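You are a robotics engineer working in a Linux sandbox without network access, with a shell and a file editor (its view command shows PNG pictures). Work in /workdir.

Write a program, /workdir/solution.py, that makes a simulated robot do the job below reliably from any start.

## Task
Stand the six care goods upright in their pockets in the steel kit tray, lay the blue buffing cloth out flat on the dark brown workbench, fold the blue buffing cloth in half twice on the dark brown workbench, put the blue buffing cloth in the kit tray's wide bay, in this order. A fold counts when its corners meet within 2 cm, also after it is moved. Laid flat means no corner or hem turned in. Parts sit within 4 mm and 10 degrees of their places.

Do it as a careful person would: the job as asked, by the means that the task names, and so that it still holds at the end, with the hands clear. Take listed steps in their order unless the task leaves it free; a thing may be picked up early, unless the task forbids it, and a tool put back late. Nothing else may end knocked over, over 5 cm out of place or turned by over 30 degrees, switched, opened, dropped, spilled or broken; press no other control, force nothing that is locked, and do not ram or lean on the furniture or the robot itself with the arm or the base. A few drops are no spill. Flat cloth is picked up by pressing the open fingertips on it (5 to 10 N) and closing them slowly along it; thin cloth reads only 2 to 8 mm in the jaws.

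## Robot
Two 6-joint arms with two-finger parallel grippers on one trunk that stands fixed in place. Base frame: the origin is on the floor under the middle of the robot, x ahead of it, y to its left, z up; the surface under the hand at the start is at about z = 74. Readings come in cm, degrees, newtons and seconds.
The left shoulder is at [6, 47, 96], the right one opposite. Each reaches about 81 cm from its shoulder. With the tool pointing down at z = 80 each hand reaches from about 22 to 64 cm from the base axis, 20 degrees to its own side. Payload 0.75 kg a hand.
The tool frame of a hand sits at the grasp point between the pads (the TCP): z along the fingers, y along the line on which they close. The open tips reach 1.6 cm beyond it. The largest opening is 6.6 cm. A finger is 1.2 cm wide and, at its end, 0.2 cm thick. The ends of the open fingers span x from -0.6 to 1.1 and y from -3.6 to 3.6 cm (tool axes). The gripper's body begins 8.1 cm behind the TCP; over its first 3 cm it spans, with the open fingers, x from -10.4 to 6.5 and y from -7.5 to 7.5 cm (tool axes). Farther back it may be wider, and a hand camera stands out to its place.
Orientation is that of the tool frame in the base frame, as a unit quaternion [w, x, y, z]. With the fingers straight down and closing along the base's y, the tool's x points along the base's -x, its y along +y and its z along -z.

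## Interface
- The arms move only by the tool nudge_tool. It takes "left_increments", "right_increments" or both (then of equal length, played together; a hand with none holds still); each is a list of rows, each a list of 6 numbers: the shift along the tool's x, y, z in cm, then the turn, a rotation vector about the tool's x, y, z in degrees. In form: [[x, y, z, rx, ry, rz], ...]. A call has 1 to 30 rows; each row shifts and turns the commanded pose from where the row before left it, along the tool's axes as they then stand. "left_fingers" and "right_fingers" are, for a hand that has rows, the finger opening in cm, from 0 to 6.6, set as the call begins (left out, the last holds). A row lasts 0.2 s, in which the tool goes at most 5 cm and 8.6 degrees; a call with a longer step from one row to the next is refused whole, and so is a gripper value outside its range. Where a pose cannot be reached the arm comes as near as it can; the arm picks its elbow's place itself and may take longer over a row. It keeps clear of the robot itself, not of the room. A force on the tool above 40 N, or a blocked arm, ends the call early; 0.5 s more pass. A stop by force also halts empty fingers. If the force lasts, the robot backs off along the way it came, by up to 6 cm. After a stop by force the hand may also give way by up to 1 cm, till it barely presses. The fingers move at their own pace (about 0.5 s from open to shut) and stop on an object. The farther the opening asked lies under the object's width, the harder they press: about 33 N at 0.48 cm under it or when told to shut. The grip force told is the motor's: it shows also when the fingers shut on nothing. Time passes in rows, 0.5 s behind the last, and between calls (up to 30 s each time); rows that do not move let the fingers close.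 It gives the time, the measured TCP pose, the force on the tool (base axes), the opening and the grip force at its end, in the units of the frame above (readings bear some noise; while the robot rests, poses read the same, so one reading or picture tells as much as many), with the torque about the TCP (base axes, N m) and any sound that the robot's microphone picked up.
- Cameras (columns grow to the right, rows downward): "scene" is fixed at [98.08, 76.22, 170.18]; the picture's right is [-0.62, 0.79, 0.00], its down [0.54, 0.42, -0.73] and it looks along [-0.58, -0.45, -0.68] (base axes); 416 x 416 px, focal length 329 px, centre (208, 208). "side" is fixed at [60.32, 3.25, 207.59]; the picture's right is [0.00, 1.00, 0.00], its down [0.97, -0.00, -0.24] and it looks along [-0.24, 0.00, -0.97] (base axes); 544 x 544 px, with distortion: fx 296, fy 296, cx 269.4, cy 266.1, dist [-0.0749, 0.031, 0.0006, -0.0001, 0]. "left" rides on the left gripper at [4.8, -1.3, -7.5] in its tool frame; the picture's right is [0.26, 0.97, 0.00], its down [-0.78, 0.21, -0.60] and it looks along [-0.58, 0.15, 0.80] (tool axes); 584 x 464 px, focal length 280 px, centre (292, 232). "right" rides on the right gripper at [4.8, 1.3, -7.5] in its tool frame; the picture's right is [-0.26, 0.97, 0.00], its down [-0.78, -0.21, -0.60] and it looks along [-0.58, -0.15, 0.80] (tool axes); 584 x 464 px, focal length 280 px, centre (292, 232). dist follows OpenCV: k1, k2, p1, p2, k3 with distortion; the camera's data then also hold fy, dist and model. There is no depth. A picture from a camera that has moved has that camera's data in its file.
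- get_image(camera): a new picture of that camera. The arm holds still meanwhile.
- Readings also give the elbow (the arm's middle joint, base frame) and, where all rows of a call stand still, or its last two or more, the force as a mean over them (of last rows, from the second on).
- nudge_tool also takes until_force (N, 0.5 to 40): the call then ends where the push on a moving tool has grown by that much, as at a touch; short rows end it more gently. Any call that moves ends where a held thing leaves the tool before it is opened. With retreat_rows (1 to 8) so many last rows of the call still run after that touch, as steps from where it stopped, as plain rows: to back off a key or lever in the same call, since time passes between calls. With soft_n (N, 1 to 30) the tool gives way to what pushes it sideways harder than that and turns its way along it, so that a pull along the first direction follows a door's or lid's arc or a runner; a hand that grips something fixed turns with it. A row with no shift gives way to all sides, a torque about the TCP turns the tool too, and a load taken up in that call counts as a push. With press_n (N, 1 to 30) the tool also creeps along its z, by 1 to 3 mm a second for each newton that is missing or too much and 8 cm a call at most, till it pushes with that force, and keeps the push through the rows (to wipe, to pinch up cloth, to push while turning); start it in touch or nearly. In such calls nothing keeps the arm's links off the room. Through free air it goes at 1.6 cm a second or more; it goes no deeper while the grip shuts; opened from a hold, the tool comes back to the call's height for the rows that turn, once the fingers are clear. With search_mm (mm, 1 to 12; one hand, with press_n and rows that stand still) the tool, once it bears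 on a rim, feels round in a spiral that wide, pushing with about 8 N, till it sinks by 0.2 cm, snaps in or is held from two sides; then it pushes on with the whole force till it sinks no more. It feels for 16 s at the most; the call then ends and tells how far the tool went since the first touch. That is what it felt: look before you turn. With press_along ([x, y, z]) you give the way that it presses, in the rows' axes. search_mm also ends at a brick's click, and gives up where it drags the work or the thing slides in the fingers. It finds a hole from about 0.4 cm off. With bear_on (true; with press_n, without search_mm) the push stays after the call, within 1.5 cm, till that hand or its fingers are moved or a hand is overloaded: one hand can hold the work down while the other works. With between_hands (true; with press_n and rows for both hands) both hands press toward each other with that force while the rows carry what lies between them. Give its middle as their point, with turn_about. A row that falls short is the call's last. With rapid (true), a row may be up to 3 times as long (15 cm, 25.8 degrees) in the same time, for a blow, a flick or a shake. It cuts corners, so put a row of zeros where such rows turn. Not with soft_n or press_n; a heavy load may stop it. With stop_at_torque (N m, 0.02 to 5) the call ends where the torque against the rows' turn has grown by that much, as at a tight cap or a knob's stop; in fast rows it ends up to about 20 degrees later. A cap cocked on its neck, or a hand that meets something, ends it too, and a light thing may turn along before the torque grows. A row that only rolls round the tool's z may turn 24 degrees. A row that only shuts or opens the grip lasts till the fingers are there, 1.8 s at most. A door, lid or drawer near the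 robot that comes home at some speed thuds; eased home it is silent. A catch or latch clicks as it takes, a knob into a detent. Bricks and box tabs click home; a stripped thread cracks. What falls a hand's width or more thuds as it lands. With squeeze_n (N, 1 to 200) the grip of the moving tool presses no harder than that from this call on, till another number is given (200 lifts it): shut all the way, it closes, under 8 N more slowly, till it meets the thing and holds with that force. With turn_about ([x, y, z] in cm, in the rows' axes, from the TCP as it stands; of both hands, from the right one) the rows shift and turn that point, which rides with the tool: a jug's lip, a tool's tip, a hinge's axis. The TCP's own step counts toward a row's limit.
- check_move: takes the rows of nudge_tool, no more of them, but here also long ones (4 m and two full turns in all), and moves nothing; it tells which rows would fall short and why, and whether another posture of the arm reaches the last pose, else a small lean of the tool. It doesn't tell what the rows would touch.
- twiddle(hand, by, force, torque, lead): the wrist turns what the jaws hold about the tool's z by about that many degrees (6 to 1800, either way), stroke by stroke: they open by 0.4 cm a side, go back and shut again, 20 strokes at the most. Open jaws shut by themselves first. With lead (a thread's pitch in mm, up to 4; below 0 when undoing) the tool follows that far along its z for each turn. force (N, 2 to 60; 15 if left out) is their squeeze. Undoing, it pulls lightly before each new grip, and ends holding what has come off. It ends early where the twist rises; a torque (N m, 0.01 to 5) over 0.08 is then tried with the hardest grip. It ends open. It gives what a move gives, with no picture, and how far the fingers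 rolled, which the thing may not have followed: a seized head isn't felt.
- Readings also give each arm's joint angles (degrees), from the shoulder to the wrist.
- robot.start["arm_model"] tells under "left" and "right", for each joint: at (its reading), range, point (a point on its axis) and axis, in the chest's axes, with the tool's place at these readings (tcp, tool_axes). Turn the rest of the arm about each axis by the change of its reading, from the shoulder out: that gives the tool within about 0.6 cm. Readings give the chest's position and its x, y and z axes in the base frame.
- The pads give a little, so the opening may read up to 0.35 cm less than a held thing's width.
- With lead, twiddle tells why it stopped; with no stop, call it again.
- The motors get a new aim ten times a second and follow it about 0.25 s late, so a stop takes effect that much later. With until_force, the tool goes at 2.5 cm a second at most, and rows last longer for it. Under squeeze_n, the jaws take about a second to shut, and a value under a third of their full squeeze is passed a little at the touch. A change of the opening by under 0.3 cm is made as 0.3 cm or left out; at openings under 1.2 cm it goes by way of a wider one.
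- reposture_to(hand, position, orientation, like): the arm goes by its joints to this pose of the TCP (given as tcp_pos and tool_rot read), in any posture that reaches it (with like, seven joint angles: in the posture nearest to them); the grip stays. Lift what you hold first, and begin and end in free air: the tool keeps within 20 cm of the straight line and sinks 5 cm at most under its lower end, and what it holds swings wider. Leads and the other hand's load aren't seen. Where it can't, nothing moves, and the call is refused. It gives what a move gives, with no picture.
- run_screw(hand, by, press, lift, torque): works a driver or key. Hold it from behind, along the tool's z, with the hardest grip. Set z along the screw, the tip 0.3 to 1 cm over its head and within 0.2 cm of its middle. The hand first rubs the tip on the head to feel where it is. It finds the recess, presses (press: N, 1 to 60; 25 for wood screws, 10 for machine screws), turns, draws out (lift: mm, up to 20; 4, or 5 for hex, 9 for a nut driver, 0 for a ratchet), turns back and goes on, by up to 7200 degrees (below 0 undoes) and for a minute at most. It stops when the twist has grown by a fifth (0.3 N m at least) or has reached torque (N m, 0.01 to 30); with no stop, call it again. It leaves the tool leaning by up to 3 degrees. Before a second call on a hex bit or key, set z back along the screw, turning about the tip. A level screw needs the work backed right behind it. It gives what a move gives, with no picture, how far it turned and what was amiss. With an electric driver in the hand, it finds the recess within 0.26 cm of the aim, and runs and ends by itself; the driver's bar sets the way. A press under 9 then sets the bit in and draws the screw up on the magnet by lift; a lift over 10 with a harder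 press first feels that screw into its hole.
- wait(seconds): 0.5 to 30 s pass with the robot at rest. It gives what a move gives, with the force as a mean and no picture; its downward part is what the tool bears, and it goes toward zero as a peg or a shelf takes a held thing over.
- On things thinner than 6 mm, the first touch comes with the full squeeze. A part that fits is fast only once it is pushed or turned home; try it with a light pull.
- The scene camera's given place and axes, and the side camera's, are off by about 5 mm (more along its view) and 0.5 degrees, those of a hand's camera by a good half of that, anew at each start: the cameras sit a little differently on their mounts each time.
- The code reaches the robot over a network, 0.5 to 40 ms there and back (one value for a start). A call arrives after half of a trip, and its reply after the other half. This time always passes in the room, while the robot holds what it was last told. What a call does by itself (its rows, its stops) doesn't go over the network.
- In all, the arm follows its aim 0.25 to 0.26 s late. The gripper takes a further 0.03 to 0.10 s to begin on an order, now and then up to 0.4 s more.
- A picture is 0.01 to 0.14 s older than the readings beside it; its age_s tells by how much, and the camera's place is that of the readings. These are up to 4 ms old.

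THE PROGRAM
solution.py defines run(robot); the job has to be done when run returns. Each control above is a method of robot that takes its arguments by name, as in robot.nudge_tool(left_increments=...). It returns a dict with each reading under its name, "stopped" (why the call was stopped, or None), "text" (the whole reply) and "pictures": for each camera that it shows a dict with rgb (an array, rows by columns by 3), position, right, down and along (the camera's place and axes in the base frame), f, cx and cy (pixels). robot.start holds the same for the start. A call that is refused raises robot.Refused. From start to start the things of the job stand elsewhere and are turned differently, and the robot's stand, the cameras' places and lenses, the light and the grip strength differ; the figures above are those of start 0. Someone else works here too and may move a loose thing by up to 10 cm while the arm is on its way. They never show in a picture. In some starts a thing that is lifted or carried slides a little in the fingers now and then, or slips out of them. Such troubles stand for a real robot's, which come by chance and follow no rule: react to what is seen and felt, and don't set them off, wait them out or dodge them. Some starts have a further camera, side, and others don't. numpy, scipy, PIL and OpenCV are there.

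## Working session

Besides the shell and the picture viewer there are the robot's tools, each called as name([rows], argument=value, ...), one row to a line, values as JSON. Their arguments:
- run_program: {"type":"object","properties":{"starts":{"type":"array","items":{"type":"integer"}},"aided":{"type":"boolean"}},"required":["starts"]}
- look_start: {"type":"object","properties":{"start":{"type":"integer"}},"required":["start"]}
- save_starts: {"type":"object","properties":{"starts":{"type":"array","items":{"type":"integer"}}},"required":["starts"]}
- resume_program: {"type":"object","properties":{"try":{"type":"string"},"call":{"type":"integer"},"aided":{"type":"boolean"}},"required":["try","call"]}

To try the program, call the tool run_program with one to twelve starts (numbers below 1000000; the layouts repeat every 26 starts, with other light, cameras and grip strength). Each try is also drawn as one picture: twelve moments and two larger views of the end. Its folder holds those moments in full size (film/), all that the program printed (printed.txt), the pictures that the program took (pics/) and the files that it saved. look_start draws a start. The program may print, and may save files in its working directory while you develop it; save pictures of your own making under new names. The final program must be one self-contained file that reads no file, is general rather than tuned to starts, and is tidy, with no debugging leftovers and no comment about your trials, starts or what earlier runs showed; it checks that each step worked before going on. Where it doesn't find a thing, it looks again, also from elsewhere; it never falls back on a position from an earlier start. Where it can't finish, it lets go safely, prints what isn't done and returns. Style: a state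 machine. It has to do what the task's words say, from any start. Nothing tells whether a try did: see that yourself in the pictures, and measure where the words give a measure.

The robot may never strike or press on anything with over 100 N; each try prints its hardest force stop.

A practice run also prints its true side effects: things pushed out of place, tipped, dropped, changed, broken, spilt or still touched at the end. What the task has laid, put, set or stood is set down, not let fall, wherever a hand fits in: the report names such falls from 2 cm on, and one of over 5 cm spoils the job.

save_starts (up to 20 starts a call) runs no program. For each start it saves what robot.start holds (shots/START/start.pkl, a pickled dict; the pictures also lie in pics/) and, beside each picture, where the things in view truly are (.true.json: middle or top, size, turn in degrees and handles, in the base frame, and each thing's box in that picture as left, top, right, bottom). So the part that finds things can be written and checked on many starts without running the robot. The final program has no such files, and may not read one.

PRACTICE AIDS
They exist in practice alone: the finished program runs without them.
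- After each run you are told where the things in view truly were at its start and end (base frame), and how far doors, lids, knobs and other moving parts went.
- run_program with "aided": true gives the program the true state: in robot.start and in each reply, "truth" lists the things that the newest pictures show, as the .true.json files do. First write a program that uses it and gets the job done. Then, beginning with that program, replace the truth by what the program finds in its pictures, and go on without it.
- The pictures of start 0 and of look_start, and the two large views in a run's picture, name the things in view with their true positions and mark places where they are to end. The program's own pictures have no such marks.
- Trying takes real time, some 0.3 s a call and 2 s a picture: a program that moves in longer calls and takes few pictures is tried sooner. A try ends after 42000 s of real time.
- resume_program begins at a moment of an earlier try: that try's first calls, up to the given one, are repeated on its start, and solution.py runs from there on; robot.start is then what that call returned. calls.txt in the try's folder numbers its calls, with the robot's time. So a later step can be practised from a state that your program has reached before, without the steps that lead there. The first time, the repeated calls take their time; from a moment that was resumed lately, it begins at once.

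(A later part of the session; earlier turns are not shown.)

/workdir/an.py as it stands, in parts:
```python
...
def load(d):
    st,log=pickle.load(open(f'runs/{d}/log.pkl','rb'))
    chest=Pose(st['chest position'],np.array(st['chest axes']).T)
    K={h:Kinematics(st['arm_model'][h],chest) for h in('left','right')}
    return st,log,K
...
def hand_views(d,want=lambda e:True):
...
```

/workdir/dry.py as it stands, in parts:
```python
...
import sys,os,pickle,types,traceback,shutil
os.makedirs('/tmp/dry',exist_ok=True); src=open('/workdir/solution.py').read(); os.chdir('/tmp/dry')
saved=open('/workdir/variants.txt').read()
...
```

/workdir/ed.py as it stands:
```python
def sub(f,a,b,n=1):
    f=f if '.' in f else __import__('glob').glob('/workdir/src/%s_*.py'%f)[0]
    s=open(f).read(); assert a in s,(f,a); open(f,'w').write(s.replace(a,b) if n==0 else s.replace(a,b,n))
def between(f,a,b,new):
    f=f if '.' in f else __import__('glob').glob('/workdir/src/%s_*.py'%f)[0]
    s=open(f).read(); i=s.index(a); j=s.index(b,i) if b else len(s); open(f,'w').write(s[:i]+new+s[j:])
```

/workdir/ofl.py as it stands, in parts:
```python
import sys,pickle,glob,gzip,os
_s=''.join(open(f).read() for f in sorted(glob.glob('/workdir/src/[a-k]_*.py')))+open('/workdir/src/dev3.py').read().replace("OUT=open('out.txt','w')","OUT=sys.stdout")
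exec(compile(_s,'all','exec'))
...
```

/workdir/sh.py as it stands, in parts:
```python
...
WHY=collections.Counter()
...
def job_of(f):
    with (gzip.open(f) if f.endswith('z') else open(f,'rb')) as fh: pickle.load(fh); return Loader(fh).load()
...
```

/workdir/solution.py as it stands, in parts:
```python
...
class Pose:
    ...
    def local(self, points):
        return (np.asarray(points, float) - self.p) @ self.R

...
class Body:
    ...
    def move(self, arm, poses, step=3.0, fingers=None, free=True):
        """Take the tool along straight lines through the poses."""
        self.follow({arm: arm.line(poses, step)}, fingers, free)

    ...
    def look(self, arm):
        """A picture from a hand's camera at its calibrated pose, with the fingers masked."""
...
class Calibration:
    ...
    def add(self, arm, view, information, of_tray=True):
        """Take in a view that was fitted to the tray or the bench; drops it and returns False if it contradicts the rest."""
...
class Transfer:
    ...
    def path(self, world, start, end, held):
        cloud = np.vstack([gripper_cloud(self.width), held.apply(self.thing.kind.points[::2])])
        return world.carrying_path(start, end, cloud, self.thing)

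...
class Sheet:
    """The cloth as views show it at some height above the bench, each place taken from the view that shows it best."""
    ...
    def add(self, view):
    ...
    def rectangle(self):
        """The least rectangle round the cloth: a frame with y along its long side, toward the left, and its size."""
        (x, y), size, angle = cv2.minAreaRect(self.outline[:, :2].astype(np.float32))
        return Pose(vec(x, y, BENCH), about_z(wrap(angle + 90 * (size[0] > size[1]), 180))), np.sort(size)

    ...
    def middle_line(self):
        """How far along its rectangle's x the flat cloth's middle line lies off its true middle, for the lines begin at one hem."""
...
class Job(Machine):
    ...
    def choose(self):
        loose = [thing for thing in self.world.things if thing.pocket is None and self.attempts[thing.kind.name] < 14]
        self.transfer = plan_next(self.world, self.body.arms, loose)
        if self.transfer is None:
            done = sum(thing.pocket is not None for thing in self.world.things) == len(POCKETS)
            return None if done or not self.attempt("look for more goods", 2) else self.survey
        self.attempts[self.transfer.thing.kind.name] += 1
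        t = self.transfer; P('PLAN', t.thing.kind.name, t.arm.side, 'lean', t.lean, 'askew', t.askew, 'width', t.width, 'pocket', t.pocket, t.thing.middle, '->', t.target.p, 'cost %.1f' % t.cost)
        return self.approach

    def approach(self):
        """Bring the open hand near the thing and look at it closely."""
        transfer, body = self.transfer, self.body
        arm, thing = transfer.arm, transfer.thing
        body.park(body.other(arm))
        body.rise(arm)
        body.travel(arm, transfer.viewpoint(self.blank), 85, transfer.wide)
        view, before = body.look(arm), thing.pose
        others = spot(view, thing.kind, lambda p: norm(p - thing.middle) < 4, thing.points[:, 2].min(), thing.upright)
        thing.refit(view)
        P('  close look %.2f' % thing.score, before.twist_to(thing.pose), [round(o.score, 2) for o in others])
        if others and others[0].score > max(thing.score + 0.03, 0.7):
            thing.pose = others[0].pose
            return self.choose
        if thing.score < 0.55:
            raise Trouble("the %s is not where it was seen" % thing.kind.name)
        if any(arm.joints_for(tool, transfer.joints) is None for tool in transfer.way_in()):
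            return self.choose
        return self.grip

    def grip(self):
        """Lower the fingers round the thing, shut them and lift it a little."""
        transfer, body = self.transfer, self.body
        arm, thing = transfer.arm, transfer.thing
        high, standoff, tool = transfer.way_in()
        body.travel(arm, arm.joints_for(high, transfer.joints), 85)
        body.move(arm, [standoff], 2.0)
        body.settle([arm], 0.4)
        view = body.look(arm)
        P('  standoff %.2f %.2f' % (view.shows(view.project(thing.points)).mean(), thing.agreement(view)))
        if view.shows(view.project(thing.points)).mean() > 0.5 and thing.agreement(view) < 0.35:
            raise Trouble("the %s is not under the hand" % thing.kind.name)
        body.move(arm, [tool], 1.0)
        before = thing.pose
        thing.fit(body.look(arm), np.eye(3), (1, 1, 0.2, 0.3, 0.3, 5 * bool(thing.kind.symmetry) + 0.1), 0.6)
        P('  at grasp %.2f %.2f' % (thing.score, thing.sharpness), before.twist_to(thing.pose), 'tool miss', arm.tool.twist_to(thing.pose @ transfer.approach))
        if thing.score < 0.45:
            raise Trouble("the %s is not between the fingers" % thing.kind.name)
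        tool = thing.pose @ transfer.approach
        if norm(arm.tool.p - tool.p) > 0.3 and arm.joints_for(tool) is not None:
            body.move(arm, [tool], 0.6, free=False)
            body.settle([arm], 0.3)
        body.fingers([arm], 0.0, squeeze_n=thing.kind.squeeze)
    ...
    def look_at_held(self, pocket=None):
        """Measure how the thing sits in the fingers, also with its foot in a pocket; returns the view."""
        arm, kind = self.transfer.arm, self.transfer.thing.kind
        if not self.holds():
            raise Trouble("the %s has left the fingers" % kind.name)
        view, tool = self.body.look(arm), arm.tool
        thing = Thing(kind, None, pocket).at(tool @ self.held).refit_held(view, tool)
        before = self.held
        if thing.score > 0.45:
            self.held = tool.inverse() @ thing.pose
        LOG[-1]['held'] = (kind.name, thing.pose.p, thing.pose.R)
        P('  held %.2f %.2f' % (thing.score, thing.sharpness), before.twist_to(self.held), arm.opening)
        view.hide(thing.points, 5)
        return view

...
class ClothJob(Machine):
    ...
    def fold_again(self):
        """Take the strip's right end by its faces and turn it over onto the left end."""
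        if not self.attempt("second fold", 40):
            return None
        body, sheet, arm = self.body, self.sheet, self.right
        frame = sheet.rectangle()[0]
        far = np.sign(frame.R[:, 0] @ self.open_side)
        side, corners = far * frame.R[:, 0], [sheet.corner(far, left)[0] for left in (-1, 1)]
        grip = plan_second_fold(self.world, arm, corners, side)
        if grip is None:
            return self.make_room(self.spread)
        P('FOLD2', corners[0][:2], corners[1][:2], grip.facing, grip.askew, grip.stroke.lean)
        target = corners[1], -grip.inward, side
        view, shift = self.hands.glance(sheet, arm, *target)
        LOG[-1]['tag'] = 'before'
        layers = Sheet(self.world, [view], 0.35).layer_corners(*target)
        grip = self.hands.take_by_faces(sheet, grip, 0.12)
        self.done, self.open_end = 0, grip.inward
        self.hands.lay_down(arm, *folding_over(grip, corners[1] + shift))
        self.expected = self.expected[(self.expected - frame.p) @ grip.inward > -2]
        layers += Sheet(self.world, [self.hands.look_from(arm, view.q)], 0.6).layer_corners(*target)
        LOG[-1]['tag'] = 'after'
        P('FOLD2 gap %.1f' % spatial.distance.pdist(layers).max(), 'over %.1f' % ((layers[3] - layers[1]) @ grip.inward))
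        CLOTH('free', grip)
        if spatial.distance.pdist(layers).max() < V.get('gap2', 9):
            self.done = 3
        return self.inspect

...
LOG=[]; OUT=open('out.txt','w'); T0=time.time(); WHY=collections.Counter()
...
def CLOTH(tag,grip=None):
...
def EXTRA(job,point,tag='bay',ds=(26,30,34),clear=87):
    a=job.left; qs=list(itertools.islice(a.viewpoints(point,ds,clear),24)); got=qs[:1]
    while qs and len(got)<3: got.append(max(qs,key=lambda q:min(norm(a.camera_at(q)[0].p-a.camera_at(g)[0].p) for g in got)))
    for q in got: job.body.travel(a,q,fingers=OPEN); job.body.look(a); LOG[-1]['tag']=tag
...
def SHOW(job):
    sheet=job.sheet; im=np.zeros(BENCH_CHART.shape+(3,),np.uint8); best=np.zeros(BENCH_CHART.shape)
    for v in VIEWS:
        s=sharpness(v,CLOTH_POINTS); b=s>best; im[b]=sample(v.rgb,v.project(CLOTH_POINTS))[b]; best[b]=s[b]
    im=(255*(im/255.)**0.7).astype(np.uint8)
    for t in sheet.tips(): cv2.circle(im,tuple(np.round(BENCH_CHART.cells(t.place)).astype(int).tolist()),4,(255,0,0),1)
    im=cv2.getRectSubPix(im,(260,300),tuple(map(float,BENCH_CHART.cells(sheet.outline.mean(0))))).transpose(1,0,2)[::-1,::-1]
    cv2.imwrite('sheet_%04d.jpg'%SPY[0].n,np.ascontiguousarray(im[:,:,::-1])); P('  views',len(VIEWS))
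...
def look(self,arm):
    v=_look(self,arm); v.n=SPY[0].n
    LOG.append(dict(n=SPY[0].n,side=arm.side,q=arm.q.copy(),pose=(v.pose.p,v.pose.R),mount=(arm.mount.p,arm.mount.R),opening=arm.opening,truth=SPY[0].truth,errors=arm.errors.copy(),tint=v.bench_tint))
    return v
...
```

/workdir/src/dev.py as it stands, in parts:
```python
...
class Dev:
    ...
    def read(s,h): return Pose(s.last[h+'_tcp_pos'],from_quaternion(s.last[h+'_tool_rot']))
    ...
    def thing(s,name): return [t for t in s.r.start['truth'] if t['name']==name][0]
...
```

```bash
cd /workdir && cat src/i_lay.py
```

```text
# ---------------------------------------------------------------- where and how to lay the cloth

def slant(arm, points, ahead=None):
    """Roughly the sine of the lean with which a hand reaches points on the bench, leaning outward or along `ahead`."""
    reach = points[..., :2] - arm.shoulder[:2]
    distance = np.linalg.norm(reach, axis=-1)
    along = distance if ahead is None else np.abs((reach * ahead[..., :2]).sum(-1))
    spare = 55.0 ** 2 - distance ** 2 + along ** 2
    return np.maximum(along - np.sqrt(np.abs(spare)) * np.sign(spare), 0) / 21.6


class Berths:
    """The places and headings at which a shape might be laid on the bench, each with its cost.

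    In a berth's frame y runs along the shape, to the left, and the hands lay it along x, moving the `way` given by a sign."""

    def __init__(self, world, depth, length, hang, yaw=0.0):
        grid = np.meshgrid(np.arange(28, 62, 1.5), np.arange(-40, 36, 1.5), yaw + np.arange(-36, 37, 6.0), (1, -1), (7.5, 4.0))
        self.x, self.y, self.yaw, self.way, self.drag = (values.ravel() for values in grid)
        self.world, self.depth, self.hang = world, depth, hang
        self.ahead = np.column_stack([np.cos(np.radians(self.yaw)), np.sin(np.radians(self.yaw))])
        self.left = self.ahead[:, ::-1] * (-1, 1)
        self.end = self.way * (depth / 2 - 1.6)
        self.start = self.end - self.way * (hang + self.drag)
        self.cost = ((self.yaw - yaw) / 40) ** 2 + (7.5 - self.drag) / 3
        across = np.linspace(-length / 2, length / 2, 9)
        room = np.min([on_chart(world.room, self.at(x, y)) for x in np.linspace(-depth / 2, depth / 2, 5) for y in across], 0)
        self.cost += 0.4 * over(4.0, room) ** 2 + 1e3 * (room < 0.8)
        self.keep_clear([self.start - 2 * self.way], across, 2.0)
        for place in world.cramped:
            self.cost += 2 * np.exp(-(np.hypot(self.x - place[0], self.y - place[1]) / 4) ** 2)

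    def at(self, x, y):
        return np.column_stack([self.x, self.y]) + self.ahead * np.reshape(x, (-1, 1)) + self.left * np.reshape(y, (-1, 1))

    def keep_clear(self, xs, ys, margin):
        """Charge for points that come near to what stands on the bench."""
        gap = np.min([on_chart(self.world.to_any, self.at(x, y)) for x in xs for y in ys], 0)
        self.cost += 0.5 * over(margin + 1.5, gap) ** 2 + 1e3 * (gap < margin - 1.5)

    def mind_bin(self, x, y):
        """Charge for a hand at a point whose body may come near to the bin."""
        self.cost += 0.25 * over(12.5, on_chart(self.world.to_bin, self.at(x, y))) ** 2

    def reach(self, arm, x, y, weight, ahead=None):
        """The cost of a hand's coming to a point."""
        points = self.at(x, y)
        sine = slant(arm, points, ahead)
        near = over(25.5, points[:, 0]) + over(26, np.linalg.norm(points - arm.shoulder[:2], axis=1))
        return weight * sine ** 2 + 100 * over(sine, 0.72) + near * min(weight, 4) / 4

    def carried_by(self, arms, span, weight):
        for arm in arms:
            y = arm.sign * span / 2
            self.cost += self.reach(arm, self.start, y, 1.0) + self.reach(arm, self.end, y, weight)
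            self.mind_bin(self.end, y)

    def best(self, cost=0.0, count=14):
        """The cheapest berths that differ from each other."""
        cost = self.cost + cost
        for _ in range(count):
            i = cost.argmin()
            if cost[i] > 200:
                return
            frame = Pose(vec(self.x[i], self.y[i], BENCH), about_z(self.yaw[i]))
            yield Lay(frame, self.way[i], self.start[i], self.end[i], self.hang, cost[i])
            near = np.hypot(self.x - self.x[i], self.y - self.y[i]) + np.abs(self.yaw - self.yaw[i]) / 4 < 2.9
            cost = np.where(near & (self.way == self.way[i]), np.inf, cost)


class Lay(collections.namedtuple("Lay", "frame way start end hang cost")):
    """The hanging cloth is lowered along a slope, so that its lower edge lands first and trails."""

    SHARES = (0.1, 0.25, 0.5, 0.75, 0.9, 1.0)

    def station(self, carry, x, height, span):
        spin = wrap(heading(self.frame.R[:, 1] if len(carry.arms) > 1 else self.way * self.frame.R[:, 0]) - heading(carry.line))
        return vec(*self.frame.apply((x, 0, height)), spin, span)

    def lifting(self, carry, span):
        start = self.station(carry, self.start, self.hang + 3.5, span)
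        between = carry.station + (start - carry.station) * vec(0.25, 0.25, 0.7, 0.25, 0.0)
        return [carry.station + vec(0, 0, 4, 0, 0), between, start]

    def lowering(self, carry, span):
        return [self.station(carry, self.start + share * (self.end - self.start), 1.2 + (self.hang - 1.2) * (1 - share ** 1.3), span)
                for share in self.SHARES]

    def ironing(self, carry, span):
        """For each hand, the pinch with which it lands, sweeping its corner out, and the one at which its parted fingers end."""
        strokes, ahead = [], self.way * self.frame.R[:, 0]
        station = self.lowering(carry, span)[-2]
        for held, tip in zip(carry.pinches, carry.tips(station)):
            outward, onward = (unit(tip - station[:3]), 2.3 * ahead) if len(carry.arms) > 1 else (ahead, 0)
            for roll in (0, 7, 14):
                landed = Pinch(held.world, held.arm, tip - SWEEP * outward + onward, held.yaw + station[3], roll=roll)
                parted = landed.shifted(SWEEP * outward + landed.sideways(outward) * SPREAD / 2 + 2.2 * ahead)
                if landed.joints is not None and parted.joints is not None:
                    break
            strokes.append((landed, parted))
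        return strokes


def pinches_near(world, sheet, arm, place, hem):
    """The best few pinches near a place on the outline that have both fingertips on the cloth, with their costs.

    Fingers that close along the `hem` leave the least of it to turn over, and along the weave they hold best."""
    centres = place + box_points(*[np.arange(-8, 8, 0.25)] * 2, (0,))
    distances, found = np.linalg.norm(centres - place, axis=1), {90: [], -90: []}
    for askew in np.arange(-90, 90, 22.5):
        closing = about_z(askew) @ hem
        inside = np.min([on_chart(sheet.depth, centres + side * closing) for side in (-SPREAD / 2 - 0.7, 0, SPREAD / 2 + 0.7)], 0)
        far = distances + 100 * (inside < 1.1)
        awkward = far.min() / 2 + abs(askew) / 60 + 2.2 * sheet.across_weave(place, closing)
        for facing in found:
            pinch = Pinch(world, arm, centres[far.argmin()], heading(closing) + facing)
            found[facing].append((pinch.cost + awkward, pinch))
    cost = lambda entry: entry[0]
    return sorted([entry for own in found.values() for entry in sorted(own, key=cost)[:2] if cost(entry) < 50], key=cost)


def pinch_pairs(options, count=8):
    """The best pairs of pinches, from two lists with costs, at which the arms keep clear of each other."""
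    pairs = sorted(itertools.product(*options), key=lambda pair: pair[0][0] + pair[1][0])
    apart = lambda a, b: min(arms_apart({a.arm: first, b.arm: second}) for first, second in
                             ((a.joints, b.joints), (a.lookout_joints, b.joints), (a.joints, b.lookout_joints)))
    return itertools.islice(((a, b) for (_, a), (_, b) in pairs if apart(a, b) > 2.5), count)


def continuous(pinches):
    """Whether a hand can slide from each of the pinches on to the next."""
    return all(pinch.joints is not None for pinch in pinches) and np.abs(np.diff([pinch.joints for pinch in pinches], axis=0)).max() < 8


def folding_pinches(world, arm, middle, frame):
    """The pinches, with their costs, that a hand can make at the middle of the flat cloth's short hem."""
    for inset in (2.0, 2.8, 1.4):
        pinches = [Pinch(world, arm, middle - inset * arm.sign * frame.R[:, 1], heading(frame.R[:, 0]) + facing, 25.0) for facing in (-90, 90)]
        if any(np.isfinite(pinch.cost) for pinch in pinches):
            break
    return [(pinch.cost, pinch) for pinch in pinches if np.isfinite(pinch.cost)]


def long_hems(sheet, shunned):
    """Pairs of the outline's tips that may end a long hem that lies on top, with how doubtful each is, the likeliest first."""
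    found = []
    for a, b in itertools.combinations(sheet.tips(), 2):
        flaws = [tip.flaw + min(min(angle_between(leg, unit(other.place - tip.place)) for leg in tip.legs) / 30, 1)
                 for tip, other in ((a, b), (b, a))]
        shortfall = LENGTH - norm(a.place - b.place)
        doubt = 0.6 * sum(flaws) + min(flaws) + max((shortfall / 4.5) ** 2, -shortfall) + 6 * (1 - sheet.alignment(a.place, b.place))
        repeated = shunned is not None and norm((a.place + b.place) / 2 - shunned) < 8
        found.append((doubt + 3 * repeated, a.place, b.place))
    return sorted(found, key=lambda entry: entry[0])


def far_ends(sheet):
    """The two points of the outline that are the farthest apart."""
    distances = spatial.distance.cdist(sheet.outline, sheet.outline)
    return [sheet.outline[i] for i in np.unravel_index(distances.argmax(), distances.shape)]


Spreading = collections.namedtuple("Spreading", "ends carry lay least most turned")


def plan_spreading(world, arms, sheet, ends, is_hem, turn_over=False):
    """How to take the cloth at two ends, stretch it and lay it down again, or None.

    Held by a diagonal, its other two corners then show. Held by a long hem it lies flat, if it keeps the same face up;
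    if it is turned over, the held hem stays folded back."""
    left, right = arms
    berths = Berths(world, WIDTH, LENGTH, 26.0) if is_hem else Berths(world, 23.5, 47.0, 22.0)
    berths.carried_by(arms, 31.5 if is_hem else 39.0, 3.0)
    if is_hem:
        berths.cost += sum(berths.reach(arm, 0, arm.sign * 17.4, 6.0, berths.left) for arm in arms)
        berths.mind_bin(0, -17.4)
    else:
        berths.cost += np.min([berths.reach(arm, -berths.way * 9.5, arm.sign * 5, 4.0) for arm in arms], 0)
    foldable = lambda lay: not is_hem or all(folding_pinches(world, arm, lay.frame.apply((0, arm.sign * y, 0)), lay.frame)
                                             for arm in arms for y in (LENGTH / 2 - 1, LENGTH / 2 + 1))
    for ends in sorted((ends, ends[::-1]), key=lambda pair: sum(norm(end - arm.shoulder) ** 2 for end, arm in zip(pair, arms))):
        hem = unit(ends[0] - ends[1])
        leading = np.sign((ends[0] - sheet.outline.mean(0)) @ np.cross(hem, UP)) * (-1 if turn_over else 1)
        for pinches in pinch_pairs([pinches_near(world, sheet, arm, end, hem) for arm, end in zip(arms, ends)]):
            carry = Carry(pinches)
            least, most = (carry.station[4] - 5.0, LENGTH - 5.5) if is_hem else (max(carry.station[4] - 5.0, 24.0), 43.0)
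            lays = berths.best(1e3 * (berths.way != leading), 40) if is_hem else berths.best(7.0 * (berths.way < 0), 16)
            for lay in itertools.islice(filter(foldable, lays), 12):
                if all(pinch.joints is not None for stroke in lay.ironing(carry, most - 3) for pinch in stroke if is_hem) \
                        and all(carry.passable(world, lay.lifting(carry, least) + lay.lowering(carry, span)) for span in (least, most)):
                    return Spreading(ends, carry, lay, least, most, turn_over)
    return None


class Drawing:
    """Plans how one hand draws the cloth out long across the bench."""

    def __init__(self, world, arms):
        self.world, self.arms = world, arms
        self.berths = berths = Berths(world, 40.0, 22.0, 35.0, 90.0)
        berths.cost += sum(berths.reach(arm, 19 * arm.sign, 0, 4.0) for arm in arms)
        berths.mind_bin(-19, 0)

    def lay_for(self, carry):
        berths, arm = self.berths, carry.arms[0]
        cost = berths.reach(arm, berths.start, 0, 1.0) + berths.reach(arm, berths.end, 0, 6.0, berths.left)
        spin = wrap(berths.yaw + 90 * (berths.way - 1) - heading(carry.line))
        return next((lay for lay in berths.best(cost + np.abs(spin) / 120, 8)
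                     if carry.passable(self.world, high_lifting(carry, lay) + lay.lowering(carry, 0))), None)

    def hold_for(self, sheet, places):
        """The first of the places near which a hand can take the cloth, and the carry that does; or None."""
        for place in places:
            near = sheet.outline[np.linalg.norm(sheet.outline - place, axis=1) < 10]
            inward = unit((near - place).sum(0) + sheet.outline.mean(0) - place + vec(0.01, 0, 0))
            for arm in sorted(self.arms, key=lambda arm: norm(place - arm.shoulder)):
                for _, pinch in pinches_near(self.world, sheet, arm, place, inward)[:3]:
                    carry = Carry([pinch], pinch.point + 20 * inward)
                    if self.lay_for(carry):
                        return place, carry
        return None


def high_lifting(carry, lay):
    """Stations that lift the cloth straight up before they take it anywhere."""
    start = lay.station(carry, lay.start, lay.hang + 3, 0)
    return [vec(*carry.station[:2], BENCH + lay.hang + 8, 0, 0), start + vec(0, 0, 5, 0, 0), start]


def face_grips(world, arms, corner, inward, side, sizes, askews):
    """The face grips at a corner that the first of the arms has reach and room for, each with its joints when it is in."""
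    arm = arms[0]
    for askew, stroker, facing in itertools.product(askews, arms, (90 * arm.sign, -90 * arm.sign)):
        grip = FaceGrip(world, arm, stroker, corner, inward, side, *sizes, facing, askew)
        joints = grip.joints_when_in()
        if joints is not None:
            yield grip, joints


def folding_over(grip, corner):
    """The poses that roll a strip's gripped end over and draw it onto the corner at the other end, and those that leave it.

    The hand stays so low that the cloth to either side of it stands up instead of flopping over."""
    along = unit(corner - grip.corner)
    side = unit(grip.side - along * (grip.side @ along))
    half = norm(corner - grip.corner) / 2
    crease, run = corner - grip.inset * side - half * along, half - grip.depth + V.get("over", 0.2)
    stations = ((-0.9, 3.6, 38), (-0.76, 5.2, 5), (-0.46, 5.5, -25), (0, 5.0, -22), (0.44, 4.7, -22), (0.82, 3.7, -22), (0.97, 2.6, -27), (1, 1.2, -40))
    beyond = crease + (run + 3.3) * along
    return ([grip.pose(crease + share * run * along + height * UP, roll) for share, height, roll in stations],
            [grip.pose(beyond + 2.8 * UP, -28), grip.pose(beyond + 10 * UP, -10)])


def plan_second_fold(world, arm, corners, side):
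    """The grip with which the right hand folds a strip from one open corner onto the other, or None."""
    for grip, joints in face_grips(world, [arm], corners[0], unit(corners[1] - corners[0]), side, (7.6, V.get("depth2", 1.7), V.get("span2", 3.3)), (0, 10, -10)):
        if passage(world, joints, [[pose] for pose in itertools.chain([grip.shut()], *folding_over(grip, corners[1]))]):
            return grip
    return None


def plan_first_fold(world, arms, sheet):
    """How to take the flat cloth by the middles of its short hems and lay it down as a strip, or None.

    A corner with one white hem curls most readily. The half that has it on the right goes beneath, so that it ends on top, in view."""
    left, right = arms
    frame = sheet.rectangle()[0]
    middles = [(sheet.corner(1, arm.sign)[0] + sheet.corner(-1, arm.sign)[0]) / 2 for arm in arms]
    options = [folding_pinches(world, arm, middle, frame) for arm, middle in zip(arms, middles)]
    berths = Berths(world, WIDTH / 2, LENGTH, 14.5)
    berths.carried_by(arms, LENGTH - 4, 6.0)
    end, hem = LENGTH / 2, -berths.way * WIDTH / 4
    wrist = lambda arm, x, y: np.linalg.norm(berths.at(x, y) - arm.shoulder[:2], axis=1)
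    berths.cost += 0.15 * over(wrist(right, 0, end + 8.5), 55.5) ** 2 + 0.15 * over(wrist(right, 0, -end - 17), 53) ** 2
    berths.cost += 0.05 * over(wrist(left, hem * 0.3, end + 13), 52) ** 2 + berths.reach(left, hem * 0.3, end - 1.4, 3.0, berths.left)
    berths.cost += 3 * (berths.drag < 7)
    way = V.get('way') or np.sign(sheet.middle_line(0) * sheet.middle_line(1))
    for sign, offset in ((1, 0.3 * hem), (-1, 0 * hem)):
        berths.keep_clear([offset + x for x in (-6.5, 2, 10.4)], (sign * (end + 10), sign * (end + 15.5)), 1.5)
    for way, plan_on, pinches in itertools.product((way, -way), (plan_stowing_cloth, plan_dragging), pinch_pairs(options, 2)):
        carry = Carry(pinches)
        for lay in berths.best(1e3 * (berths.way != way), 20):
            side = -lay.way * lay.frame.R[:, 0]
            corners = [lay.frame.apply((0, y, 0)) + side * WIDTH / 4 for y in (-end, end)]
            span = carry.station[4]
            if carry.passable(world, lay.lifting(carry, span) + lay.lowering(carry, span)) \
                    and plan_second_fold(world, right, corners, side) \
                    and plan_on(world, arms, corners[1], -lay.frame.R[:, 1], side):
                return middles, carry, lay
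    return None


Stowing = collections.namedtuple("Stowing", "spin carrying laying leaving")


def stowing(grip, way, roll):
    """The poses that carry the folded cloth to the tray's bay, lay it in and leave it.

    The far end lands first and trails. At the last the hand swerves, so that the loose corners trail too and cannot tuck under."""
    tray = grip.world.tray
    spin = wrap(heading(way * tray.R[:, 1]) - heading(grip.inward))
    inward, side = about_z(spin) @ grip.inward, about_z(spin) @ grip.side
    hem = tray.apply((BAY, 0, FLOOR)) - 8.7 * inward + (7.3 - grip.inset) * side
    at = lambda behind, aside, height, lean=roll: grip.pose(hem + (grip.depth + behind) * inward + aside * side + height * UP, lean, spin)
    stations = ((21, -3.6, 21), (19, -3.0, 18.7), (15, -1.6, 15.5), (11, -0.2, 12), (6.5, 1.4, 8.3), (3, 2.1, 5), (1.2, 1.5, 3.2), (0.3, 0.6, 2), (0, 0, 1.3))
    high = grip.hem + 30 * UP + 8 * grip.way
    across = flat(at(*stations[0]).apply(FINGERTIP) - high)
    carrying = [grip.pose(grip.hem + 6 * UP + 4 * grip.way, 45), grip.pose(grip.hem + 15 * UP + 7 * grip.way, 35)]
    carrying += [grip.pose(high + share * across, 35, share * spin) for share in np.linspace(0, 1, 7)]
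    return Stowing(spin, carrying, [at(*station) for station in stations], [at(-1.5, 0, 3), at(-2.6, 0, 5.5, 0.8 * roll), at(-2.6, 0, 12, 0.3 * roll)])


def plan_stowing_cloth(world, arms, corner, inward, side, inset=5.5):
    """The left hand's grip on the folded cloth and how it takes it to the bay, or None."""
    for grip, joints in face_grips(world, arms, corner, inward, side, (inset, V.get('depth4', 2.1), 2.6), (0, 12)):
        for roll, way in itertools.product((35, 27, 19), sorted((1, -1), key=lambda way: -way * world.tray.R[:, 1] @ inward)):
            plan = stowing(grip, way, roll)
            if passage(world, joints, [[pose] for pose in [grip.shut()] + plan.carrying + plan.laying + plan.leaving], 0.1, 1.4):
                P('  way', way, 'roll', roll)
                return grip, plan
    return None


def plan_dragging(world, arms, corner, inward, side):
    """How a hand, bearing on the folded cloth's middle, slides it to where it can be taken: the pinches on the way, or None."""
    arm_of = lambda along, across: along * QUARTER[1] / 2 * inward + across * QUARTER[0] / 2 * side
    middle, (left, right) = corner + arm_of(1, -1), arms
    berths = Berths(world, *QUARTER, 0.0)
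    turns = wrap(berths.yaw - 90 - heading(inward))
    wrist = np.linalg.norm(berths.at(0, QUARTER[1] / 2 + 14) - left.shoulder[:2], axis=1)
    berths.keep_clear((-9, 0, 9), QUARTER[1] / 2 + vec(10, 15.5), 2.0)
    cost = 0.1 * over(wrist, 50) ** 2 + 0.1 * over(30, wrist) ** 2 + berths.reach(right, 0, -3, 6.0) + 1e3 * (berths.way < 0)
    for lay in berths.best(cost + np.hypot(berths.x - middle[0], berths.y - middle[1]) / 10 + np.abs(turns) / 60, 20):
        shift, spin = lay.frame.p - middle, wrap(heading(-lay.frame.R[:, 1]) - heading(inward))
        shares = np.linspace(0, 1, int(max(norm(shift), abs(spin) / 6)) + 3)
        swept = [middle + share * shift + about_z(share * spin) @ arm_of(*signs) for share in shares for signs in itertools.product((-1, 0, 1), repeat=2)]
        room = on_chart(world.room, np.array(swept))
        if room.min() >= min(room[:9].min(), 1.0) - 0.4 \
                and plan_stowing_cloth(world, arms, lay.frame.p + about_z(spin) @ (corner - middle), about_z(spin) @ inward, about_z(spin) @ side):
            for arm, yaw in itertools.product((right, left), heading(inward) + vec(0, 180, 90, -90)):
                pinches = [Pinch(world, arm, middle + share * shift, yaw + share * spin) for share in shares]
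                if continuous(pinches) and np.isfinite(pinches[0].cost):
                    return pinches
    return None
```

```bash
cd /workdir; cat cl.sh o.sh; ls runs | tail -22; df -h /workdir | tail -1
```

```text
#!/bin/bash
# cl.sh RUN [pattern] [width]: cloth log
for d in runs/$1_start*; do echo "== $d"; sed -n '/KEPT chart_bench\|REVIVED/,$p' $d/out.txt | grep -E "${2:-TRUE decide|shape|VERDICT|GATE|TROUBLE|STOPPED|PULL|FINAL|END|real}" | sed 's/array//g; s/  */ /g; s/\[\[.*\]\] gaps/gaps/; s/TRUE decide //' | cut -c1-${3:-110}; done
#!/bin/bash
for r in "$@"; do for d in runs/${r}_start*; do echo "== $d"; cut -c1-${W:-190} $d/out.txt | grep -av "tray share\|KEPT\|DONE\|END\|REVIVED\|offset\|views"; done; done
172_start19
173_start19
174_start19
175_start29
175_start34
175_start45
175_start47
176_start19
177_start19
178_start29
179_start38
179_start44
179_start46
179_start49
180_start28
180_start30
180_start32
180_start39
181_start55
181_start60
181_start64
181_start70
/dev/vda        252G  6.7G   75G   9% /
```

```bash
cd /workdir && cat an.py | head -60; cat sh.py | head -40; cat t_c.py; cat sv.py
```

```text
import sys,pickle,json,glob,os
for _f in sorted(glob.glob('/workdir/src/[a-z]_*.py')): exec(compile(open(_f).read(),_f,'exec'))
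np.set_printoptions(linewidth=200,suppress=True,precision=2)
def load(d):
    st,log=pickle.load(open(f'runs/{d}/log.pkl','rb'))
    chest=Pose(st['chest position'],np.array(st['chest axes']).T)
    K={h:Kinematics(st['arm_model'][h],chest) for h in('left','right')}
    return st,log,K
def rd(r,h): return Pose(r[h+'_tcp_pos'],from_quaternion(r[h+'_tool_rot']))
def shot(s):
    st=pickle.load(open(f'shots/{s}/start.pkl','rb')); th={}
    for f in sorted(glob.glob(f'shots/{s}/pics/*.true.json')):
        for t in json.load(open(f))['things']: th[(t['name'],tuple(t.get('centre',t.get('top'))))]=t
    return st,list(th.values())
def named(th,n): return [t for t in th if t['name']==n]
def save(f,rgb): cv2.imwrite('v/'+f,np.ascontiguousarray(rgb[:,:,::-1]),[cv2.IMWRITE_JPEG_QUALITY,92])
def grid(ims,cols):
    ims=list(ims)
    while len(ims)%cols: ims.append(ims[0]*0)
    return np.vstack([np.hstack(ims[i:i+cols]) for i in range(0,len(ims),cols)])
def hand_views(d,want=lambda e:True):
    L=pickle.load(open(f'runs/{d}/log.pkl','rb')); out=[]
    fs=sorted([f[:-4] for f in glob.glob(f'runs/{d}/pics/*.png') if f.endswith(('_left.png','_right.png'))],key=lambda f:int(os.path.basename(f).split('_')[0]))
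    fs=fs[-len(L['log']):]
    for e,f in zip(L['log'],fs):
        assert f.endswith(e["side"])
        if not want(e): continue
        j=json.load(open(f+'.json')); j['rgb']=cv2.imread(f+'.png')[:,:,::-1]
        v=View(j); v.given=v.pose; v.pose=Pose(*e['pose']); v.q=e['q']; v.e=e; v.bench_tint=e.get('tint',v.bench_tint); v.f=f; v.n=e['n']; v.side=e['side']
        v.tool=v.pose@Pose(*e['mount']).inverse()
        for side in(-1,1): v.hide(v.tool.apply(finger_points(side,e['opening'])),6)
        out.append(v)
    return L,out
TRUE={'bottle':'polish bottle','jar':'wax jar','bar':'buffing bar','block':'scouring block','brush':'hand brush'}
def draw(im,v,t,col=(0,255,255),k=1,off=(0,0)):
    for c,_,px in t.drawn(v): cv2.polylines(im,[np.round(((px+0.5-off)*k-0.5)*16).astype(np.int32)],True,col,1,cv2.LINE_AA,4)
def crop(v,ts,size=260,r=6.0,c=None):
    c=ts[0].middle if c is None else c; p=v.project(c); r=v.focal[0]*r/v.pose.local(c)[2]; k=size/2/r; off=p+0.5-r
    im=cv2.warpAffine(v.rgb,np.array([[k,0,(0.5-off[0])*k-0.5],[0,k,(0.5-off[1])*k-0.5]]),(size,size),flags=cv2.INTER_CUBIC)
    im=(255*(im/255.)**0.75).astype(np.uint8)
    for t in ts: draw(im,v,t,k=k,off=off)
    return im
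exec(open('an.py').read())
import re,gzip
def P(*a): pass
WHY=collections.Counter()
class Loader(pickle.Unpickler):
    def persistent_load(s,p): return None if p[0] in('none','robot') else globals()[p[1]] if p[0]=='cls' else KINDS[p[1]]
def job_of(f):
    with (gzip.open(f) if f.endswith('z') else open(f,'rb')) as fh: pickle.load(fh); return Loader(fh).load()
def sheets(d):
    L,vs=hand_views(d); world=job_of(sorted(glob.glob('runs/%s/ck_*.pkz'%d),key=os.path.getmtime)[-1]).world; true=None
    for l in open('runs/%s/out.txt'%d):
        m=re.match(r'\[(\d+) .*TRUE decide open (\S+) top (\S+) (\[\[.*\]\])',l)
        if m: true=(float(m[2]),float(m[3]),np.array(eval(m[4]))+BENCH*UP)
        m=re.match(r'\[(\d+) .* views (\d+)',l)
        if m:
            s=Sheet(world); s.n=int(m[1]); s.true=true; s.run=d; s.views=[v for v in vs if v.n<=s.n][-int(m[2]):]
            for v in s.views: s.add(v)
            yield s
def mosaic(sheet,r=27,k=1.3,lines=(),text=''):
    im=np.zeros(BENCH_CHART.shape+(3,),np.uint8); best=np.zeros(BENCH_CHART.shape)
    for v in sheet.views:
        s=sharpness(v,CLOTH_POINTS); b=s>best; im[b]=sample(v.rgb,v.project(CLOTH_POINTS))[b]; best[b]=s[b]
    im=(255*(im/255.)**0.7).astype(np.uint8); px=lambda p:tuple(np.round(BENCH_CHART.cells(p)).astype(int).tolist())
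    for t in sheet.tips(): cv2.circle(im,px(t.place),4,(255,0,0),1)
    if sheet.true:
        for c in sheet.true[2]: cv2.circle(im,px(c),1,(255,255,0),2)
    for i,(a,b) in enumerate(lines): cv2.line(im,px(a),px(b),((0,255,0),(255,0,255))[i>0],1)
    im=cv2.getRectSubPix(im,(int(r*8),int(r*10)),tuple(map(float,BENCH_CHART.cells(sheet.rectangle()[0].p)))).transpose(1,0,2)[::-1,::-1]
    im=cv2.resize(np.ascontiguousarray(im),None,fx=k,fy=k); cv2.putText(im,'%s/%d %s'%(sheet.run.replace('_start','.'),sheet.n,text),(2,12),0,0.42,(255,255,0)); return im
exec(open('sh.py').read())
ims=[]
for d in ('181_start64','181_start55','181_start60'):
    REC=pickle.load(open('runs/%s/rec.pkl'%d,'rb'))[:3]; world=job_of(sorted(glob.glob('runs/%s/ck_*.pkz'%d),key=os.path.getmtime)[-1]).world
    for R in REC:
        row=[]
        for n,key in((R['n'],'pre'),(R['n2'],'free')):
            L,vs=hand_views(d,lambda e:n-8<e['n']<=n); s=Sheet(world,vs); f=s.rectangle()[0]
            for sg in(1,-1):
                far=R['way']*(1 if key=='pre' else -1); c=s.hems_meet(far,sg)[0]; ways=-(f.R[:,:2]*(far,sg)).T
                m=s.turned_in(c,ways)[1]; v=max(vs,key=lambda v:sharpness(v,c[None]+2*ways.sum(0))[0])
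                g=np.arange(-2,9,0.05); pts=c+0.2*UP+g[:,None,None]*ways[0]+g[:,None]*ways[1]
                im=(255*(sample(v.rgb,v.project(pts))/255.)**0.9).astype(np.uint8); e=v.pose.p-c
                cv2.putText(im,'%s %d %s %.1f eye %.1f %.1f'%(d[-2:],n,'LR'[sg<0],m,e@ways[0]/e[2],e@ways[1]/e[2]),(2,12),0,0.42,(255,255,0),1); ims.append(im)
save('a.jpg',grid(ims,8))
import sys,pickle,glob,cv2,numpy as np,os
tag=sys.argv[1]; ims=[]
for r in sys.argv[2:]:
  for d in sorted(glob.glob('runs/%s*'%r)):
    L=pickle.load(open(d+'/log.pkl','rb'))['log']; pics=sorted(glob.glob(d+'/pics/*.png'))
    own={s:[p for p in pics if p.endswith('_%s.png'%s)] for s in('left','right')}
    for s in own:
        es=[e for e in L if e['side']==s]
        for e,p in zip(es[::-1],own[s][::-1]):
            if e.get('tag','').startswith(tag) and s in os.environ.get('S','left right'):
                im=cv2.imread(p)[:400,40:544]; im=(255*(im/255.)**0.75).astype(np.uint8); k=float(os.environ.get('K',0.75)); im=cv2.resize(im,None,fx=k,fy=k,interpolation=cv2.INTER_AREA)
                cv2.putText(im,'%s@%d %s'%(d.split('/')[1].replace('start',''),e['n'],s[0]),(2,14),0,0.5,(0,255,255),1); ims.append((d,e['n'],im))
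ims=[i[2] for i in sorted(ims,key=lambda i:i[:2])]; n=int(os.environ.get('N',4)); rows=[]
while ims: part=ims[:n]; ims=ims[n:]; rows.append(np.hstack(part+[part[0]*0]*(n-len(part))))
cv2.imwrite('v/a.jpg',np.vstack(rows),[cv2.IMWRITE_JPEG_QUALITY,88])
```

```bash
cd /workdir && cp -r src bak/src_181 && cat > /tmp/e1.py <<'EOF'
import sys; sys.path.insert(0,'/workdir')
from ed import *
sub('j',"        view, before = body.look(arm), thing.pose\n","        view = body.look(arm)\n        before = thing.pose  #D\n")
sub('j',"        body.move(arm, [tool], 1.0)\n        before = thing.pose\n","        body.move(arm, [tool], 1.0)\n        before = thing.pose  #D\n")
sub('j',"        before = self.held\n","        before = self.held  #D\n")
sub('j',"t.target.p, 'cost %.1f' % t.cost)\n","t.target.p, 'cost %.1f' % t.cost)  #D\n")
sub('k',"V.get('gap2', 9)","V.get('gap2', 2.1)")
EOF
python3 /tmp/e1.py
cat > strip.py <<'EOF'
"""Builds the tidy single file from src/[a-k]_*.py and reports unused names."""
import ast,glob,re,sys,collections
s=''.join(open(f).read() for f in sorted(glob.glob('/workdir/src/[a-k]_*.py')))
s=re.sub(r"""V\.get\(['"]way['"]\) or ""","",s)
s=re.sub(r"""V\.get\(['"]\w+['"], ([^()]+)\)""",r"\1",s)
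s=re.sub(r""" and not OPT\.get\('\w+'\)""","",s)
lines=[l for l in s.split('\n') if not l.endswith('#D') and not re.match(r'\s*(P\(|CLOTH\(|SHOW\(|EXTRA\(|WHY\[|LOG\[)',l)]
s='\n'.join(lines).rstrip('\n')+'\n'
tree=ast.parse(s)
for w in re.findall(r'\b(?:P|CLOTH|SHOW|EXTRA|true|open)\(|\b(?:WHY|LOG|V|OPT|SPY)\b[\[.]|truth',s): print('LEFTOVER',w)
used=collections.Counter()
for n in ast.walk(tree):
    if isinstance(n,ast.Name) and isinstance(n.ctx,ast.Load): used[n.id]+=1
    if isinstance(n,ast.Attribute) and isinstance(n.ctx,ast.Load): used[n.attr]+=1
import builtins
top=set()
for n in ast.walk(tree):
    names=[]
    if isinstance(n,(ast.FunctionDef,ast.ClassDef)): names=[n.name]
    if isinstance(n,(ast.Import,ast.ImportFrom)): names=[a.asname or a.name for a in n.names]
    if isinstance(n,ast.Attribute) and isinstance(n.ctx,ast.Store): names=[n.attr]
    for x in names:
        if not used[x] and not x.startswith('__'): print('UNUSED',x,n.lineno)
for n in tree.body:
    if isinstance(n,(ast.FunctionDef,ast.ClassDef)): top.add(n.name)
    elif isinstance(n,(ast.Import,ast.ImportFrom)): top|={a.asname or a.name for a in n.names}
    else:
        for m in ast.walk(n):
            if isinstance(m,ast.Name) and isinstance(m.ctx,ast.Store):
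                top.add(m.id)
                if not used[m.id]: print('UNUSED',m.id,n.lineno)
fs=[n for n in tree.body if isinstance(n,ast.FunctionDef)]+[m for n in tree.body if isinstance(n,ast.ClassDef) for m in n.body if isinstance(m,ast.FunctionDef)]
for f in fs:
    st={m.id for m in ast.walk(f) if isinstance(m,ast.Name) and isinstance(m.ctx,ast.Store)}|{m.arg for m in ast.walk(f) if isinstance(m,ast.arg)}|{m.name for m in ast.walk(f) if isinstance(m,(ast.FunctionDef,ast.ExceptHandler)) and m is not f and m.name}
    ld={m.id for m in ast.walk(f) if isinstance(m,ast.Name) and isinstance(m.ctx,ast.Load)}
    for x in st-ld-{'_','self'}: print('UNUSED LOCAL',f.name,x)
    for x in ld-st-top-set(dir(builtins)): print('UNDEFINED',f.name,x)
print(len(lines),'lines; longest',max(map(len,lines)),'; over 140:',sum(len(l)>140 for l in lines))
open(sys.argv[1] if len(sys.argv)>1 else '/workdir/solution.py','w').write(s)
EOF
python3 strip.py; head -30 solution.py
cat > t_p.py <<'EOF'
exec(open('sh.py').read())
def P(*a): print(*a)
for d in ('181_start64','181_start55','181_start60','181_start70'):
    REC=pickle.load(open('runs/%s/rec.pkl'%d,'rb'))[:3]; world=job_of(sorted(glob.glob('runs/%s/ck_*.pkz'%d),key=os.path.getmtime)[-1]).world
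    for R in REC:
        n=R['n']; L,vs=hand_views(d,lambda e:n-8<e['n']<=n); s=Sheet(world,vs); f=s.rectangle()[0]
        t=[t for t in vs[-1].e['truth'] if 'blue' in t['name']]
        c=f.local(np.array(t[0]['own_corners']))[:,:2] if t else None
        print(d,n,'way',np.sign(s.middle_line(0)*s.middle_line(1)),None if c is None else ['%d:%s%s'%(i,'far' if p[0]>0 else 'near','L' if p[1]>0 else 'R') for i,p in enumerate(c) if i%2])
EOF
python3 t_p.py 2>&1 | grep -v phase
```

```text
LEFTOVER P(
UNUSED optimize 10
UNUSED polygon 332
UNUSED LOCAL plan_spreading left
UNUSED LOCAL plan_spreading right
UNDEFINED survey P
UNUSED LOCAL fold_again body
3406 lines; longest 158 ; over 140: 17
import collections
import contextlib
import copy
import dataclasses
import functools
import itertools

import cv2
import numpy as np
from scipy import ndimage, optimize, spatial
from scipy.spatial.transform import Rotation

UP = np.array([0.0, 0.0, 1.0])
BENCH = 74.0
TIP = 1.6
OPEN = 6.6


# ---------------------------------------------------------------- geometry

def vec(*values):
    return np.array(values, float)


def unit(v):
    v = np.asarray(v, float)
    return v / max(np.linalg.norm(v), 1e-9)


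def norm(v):
181_start64 221 way 1.0 ['1:farR', '3:nearL']
181_start64 329 way 1.0 ['1:farR', '3:nearL']
181_start64 429 way 1.0 ['1:farR', '3:nearL']
181_start55 229 way -1.0 ['1:farL', '3:nearR']
181_start55 333 way -1.0 ['1:farL', '3:nearR']
181_start55 444 way -1.0 ['1:farL', '3:nearR']
181_start60 735 way -1.0 ['1:farL', '3:nearR']
181_start70 419 way -1.0 ['1:farR', '3:nearL']
```

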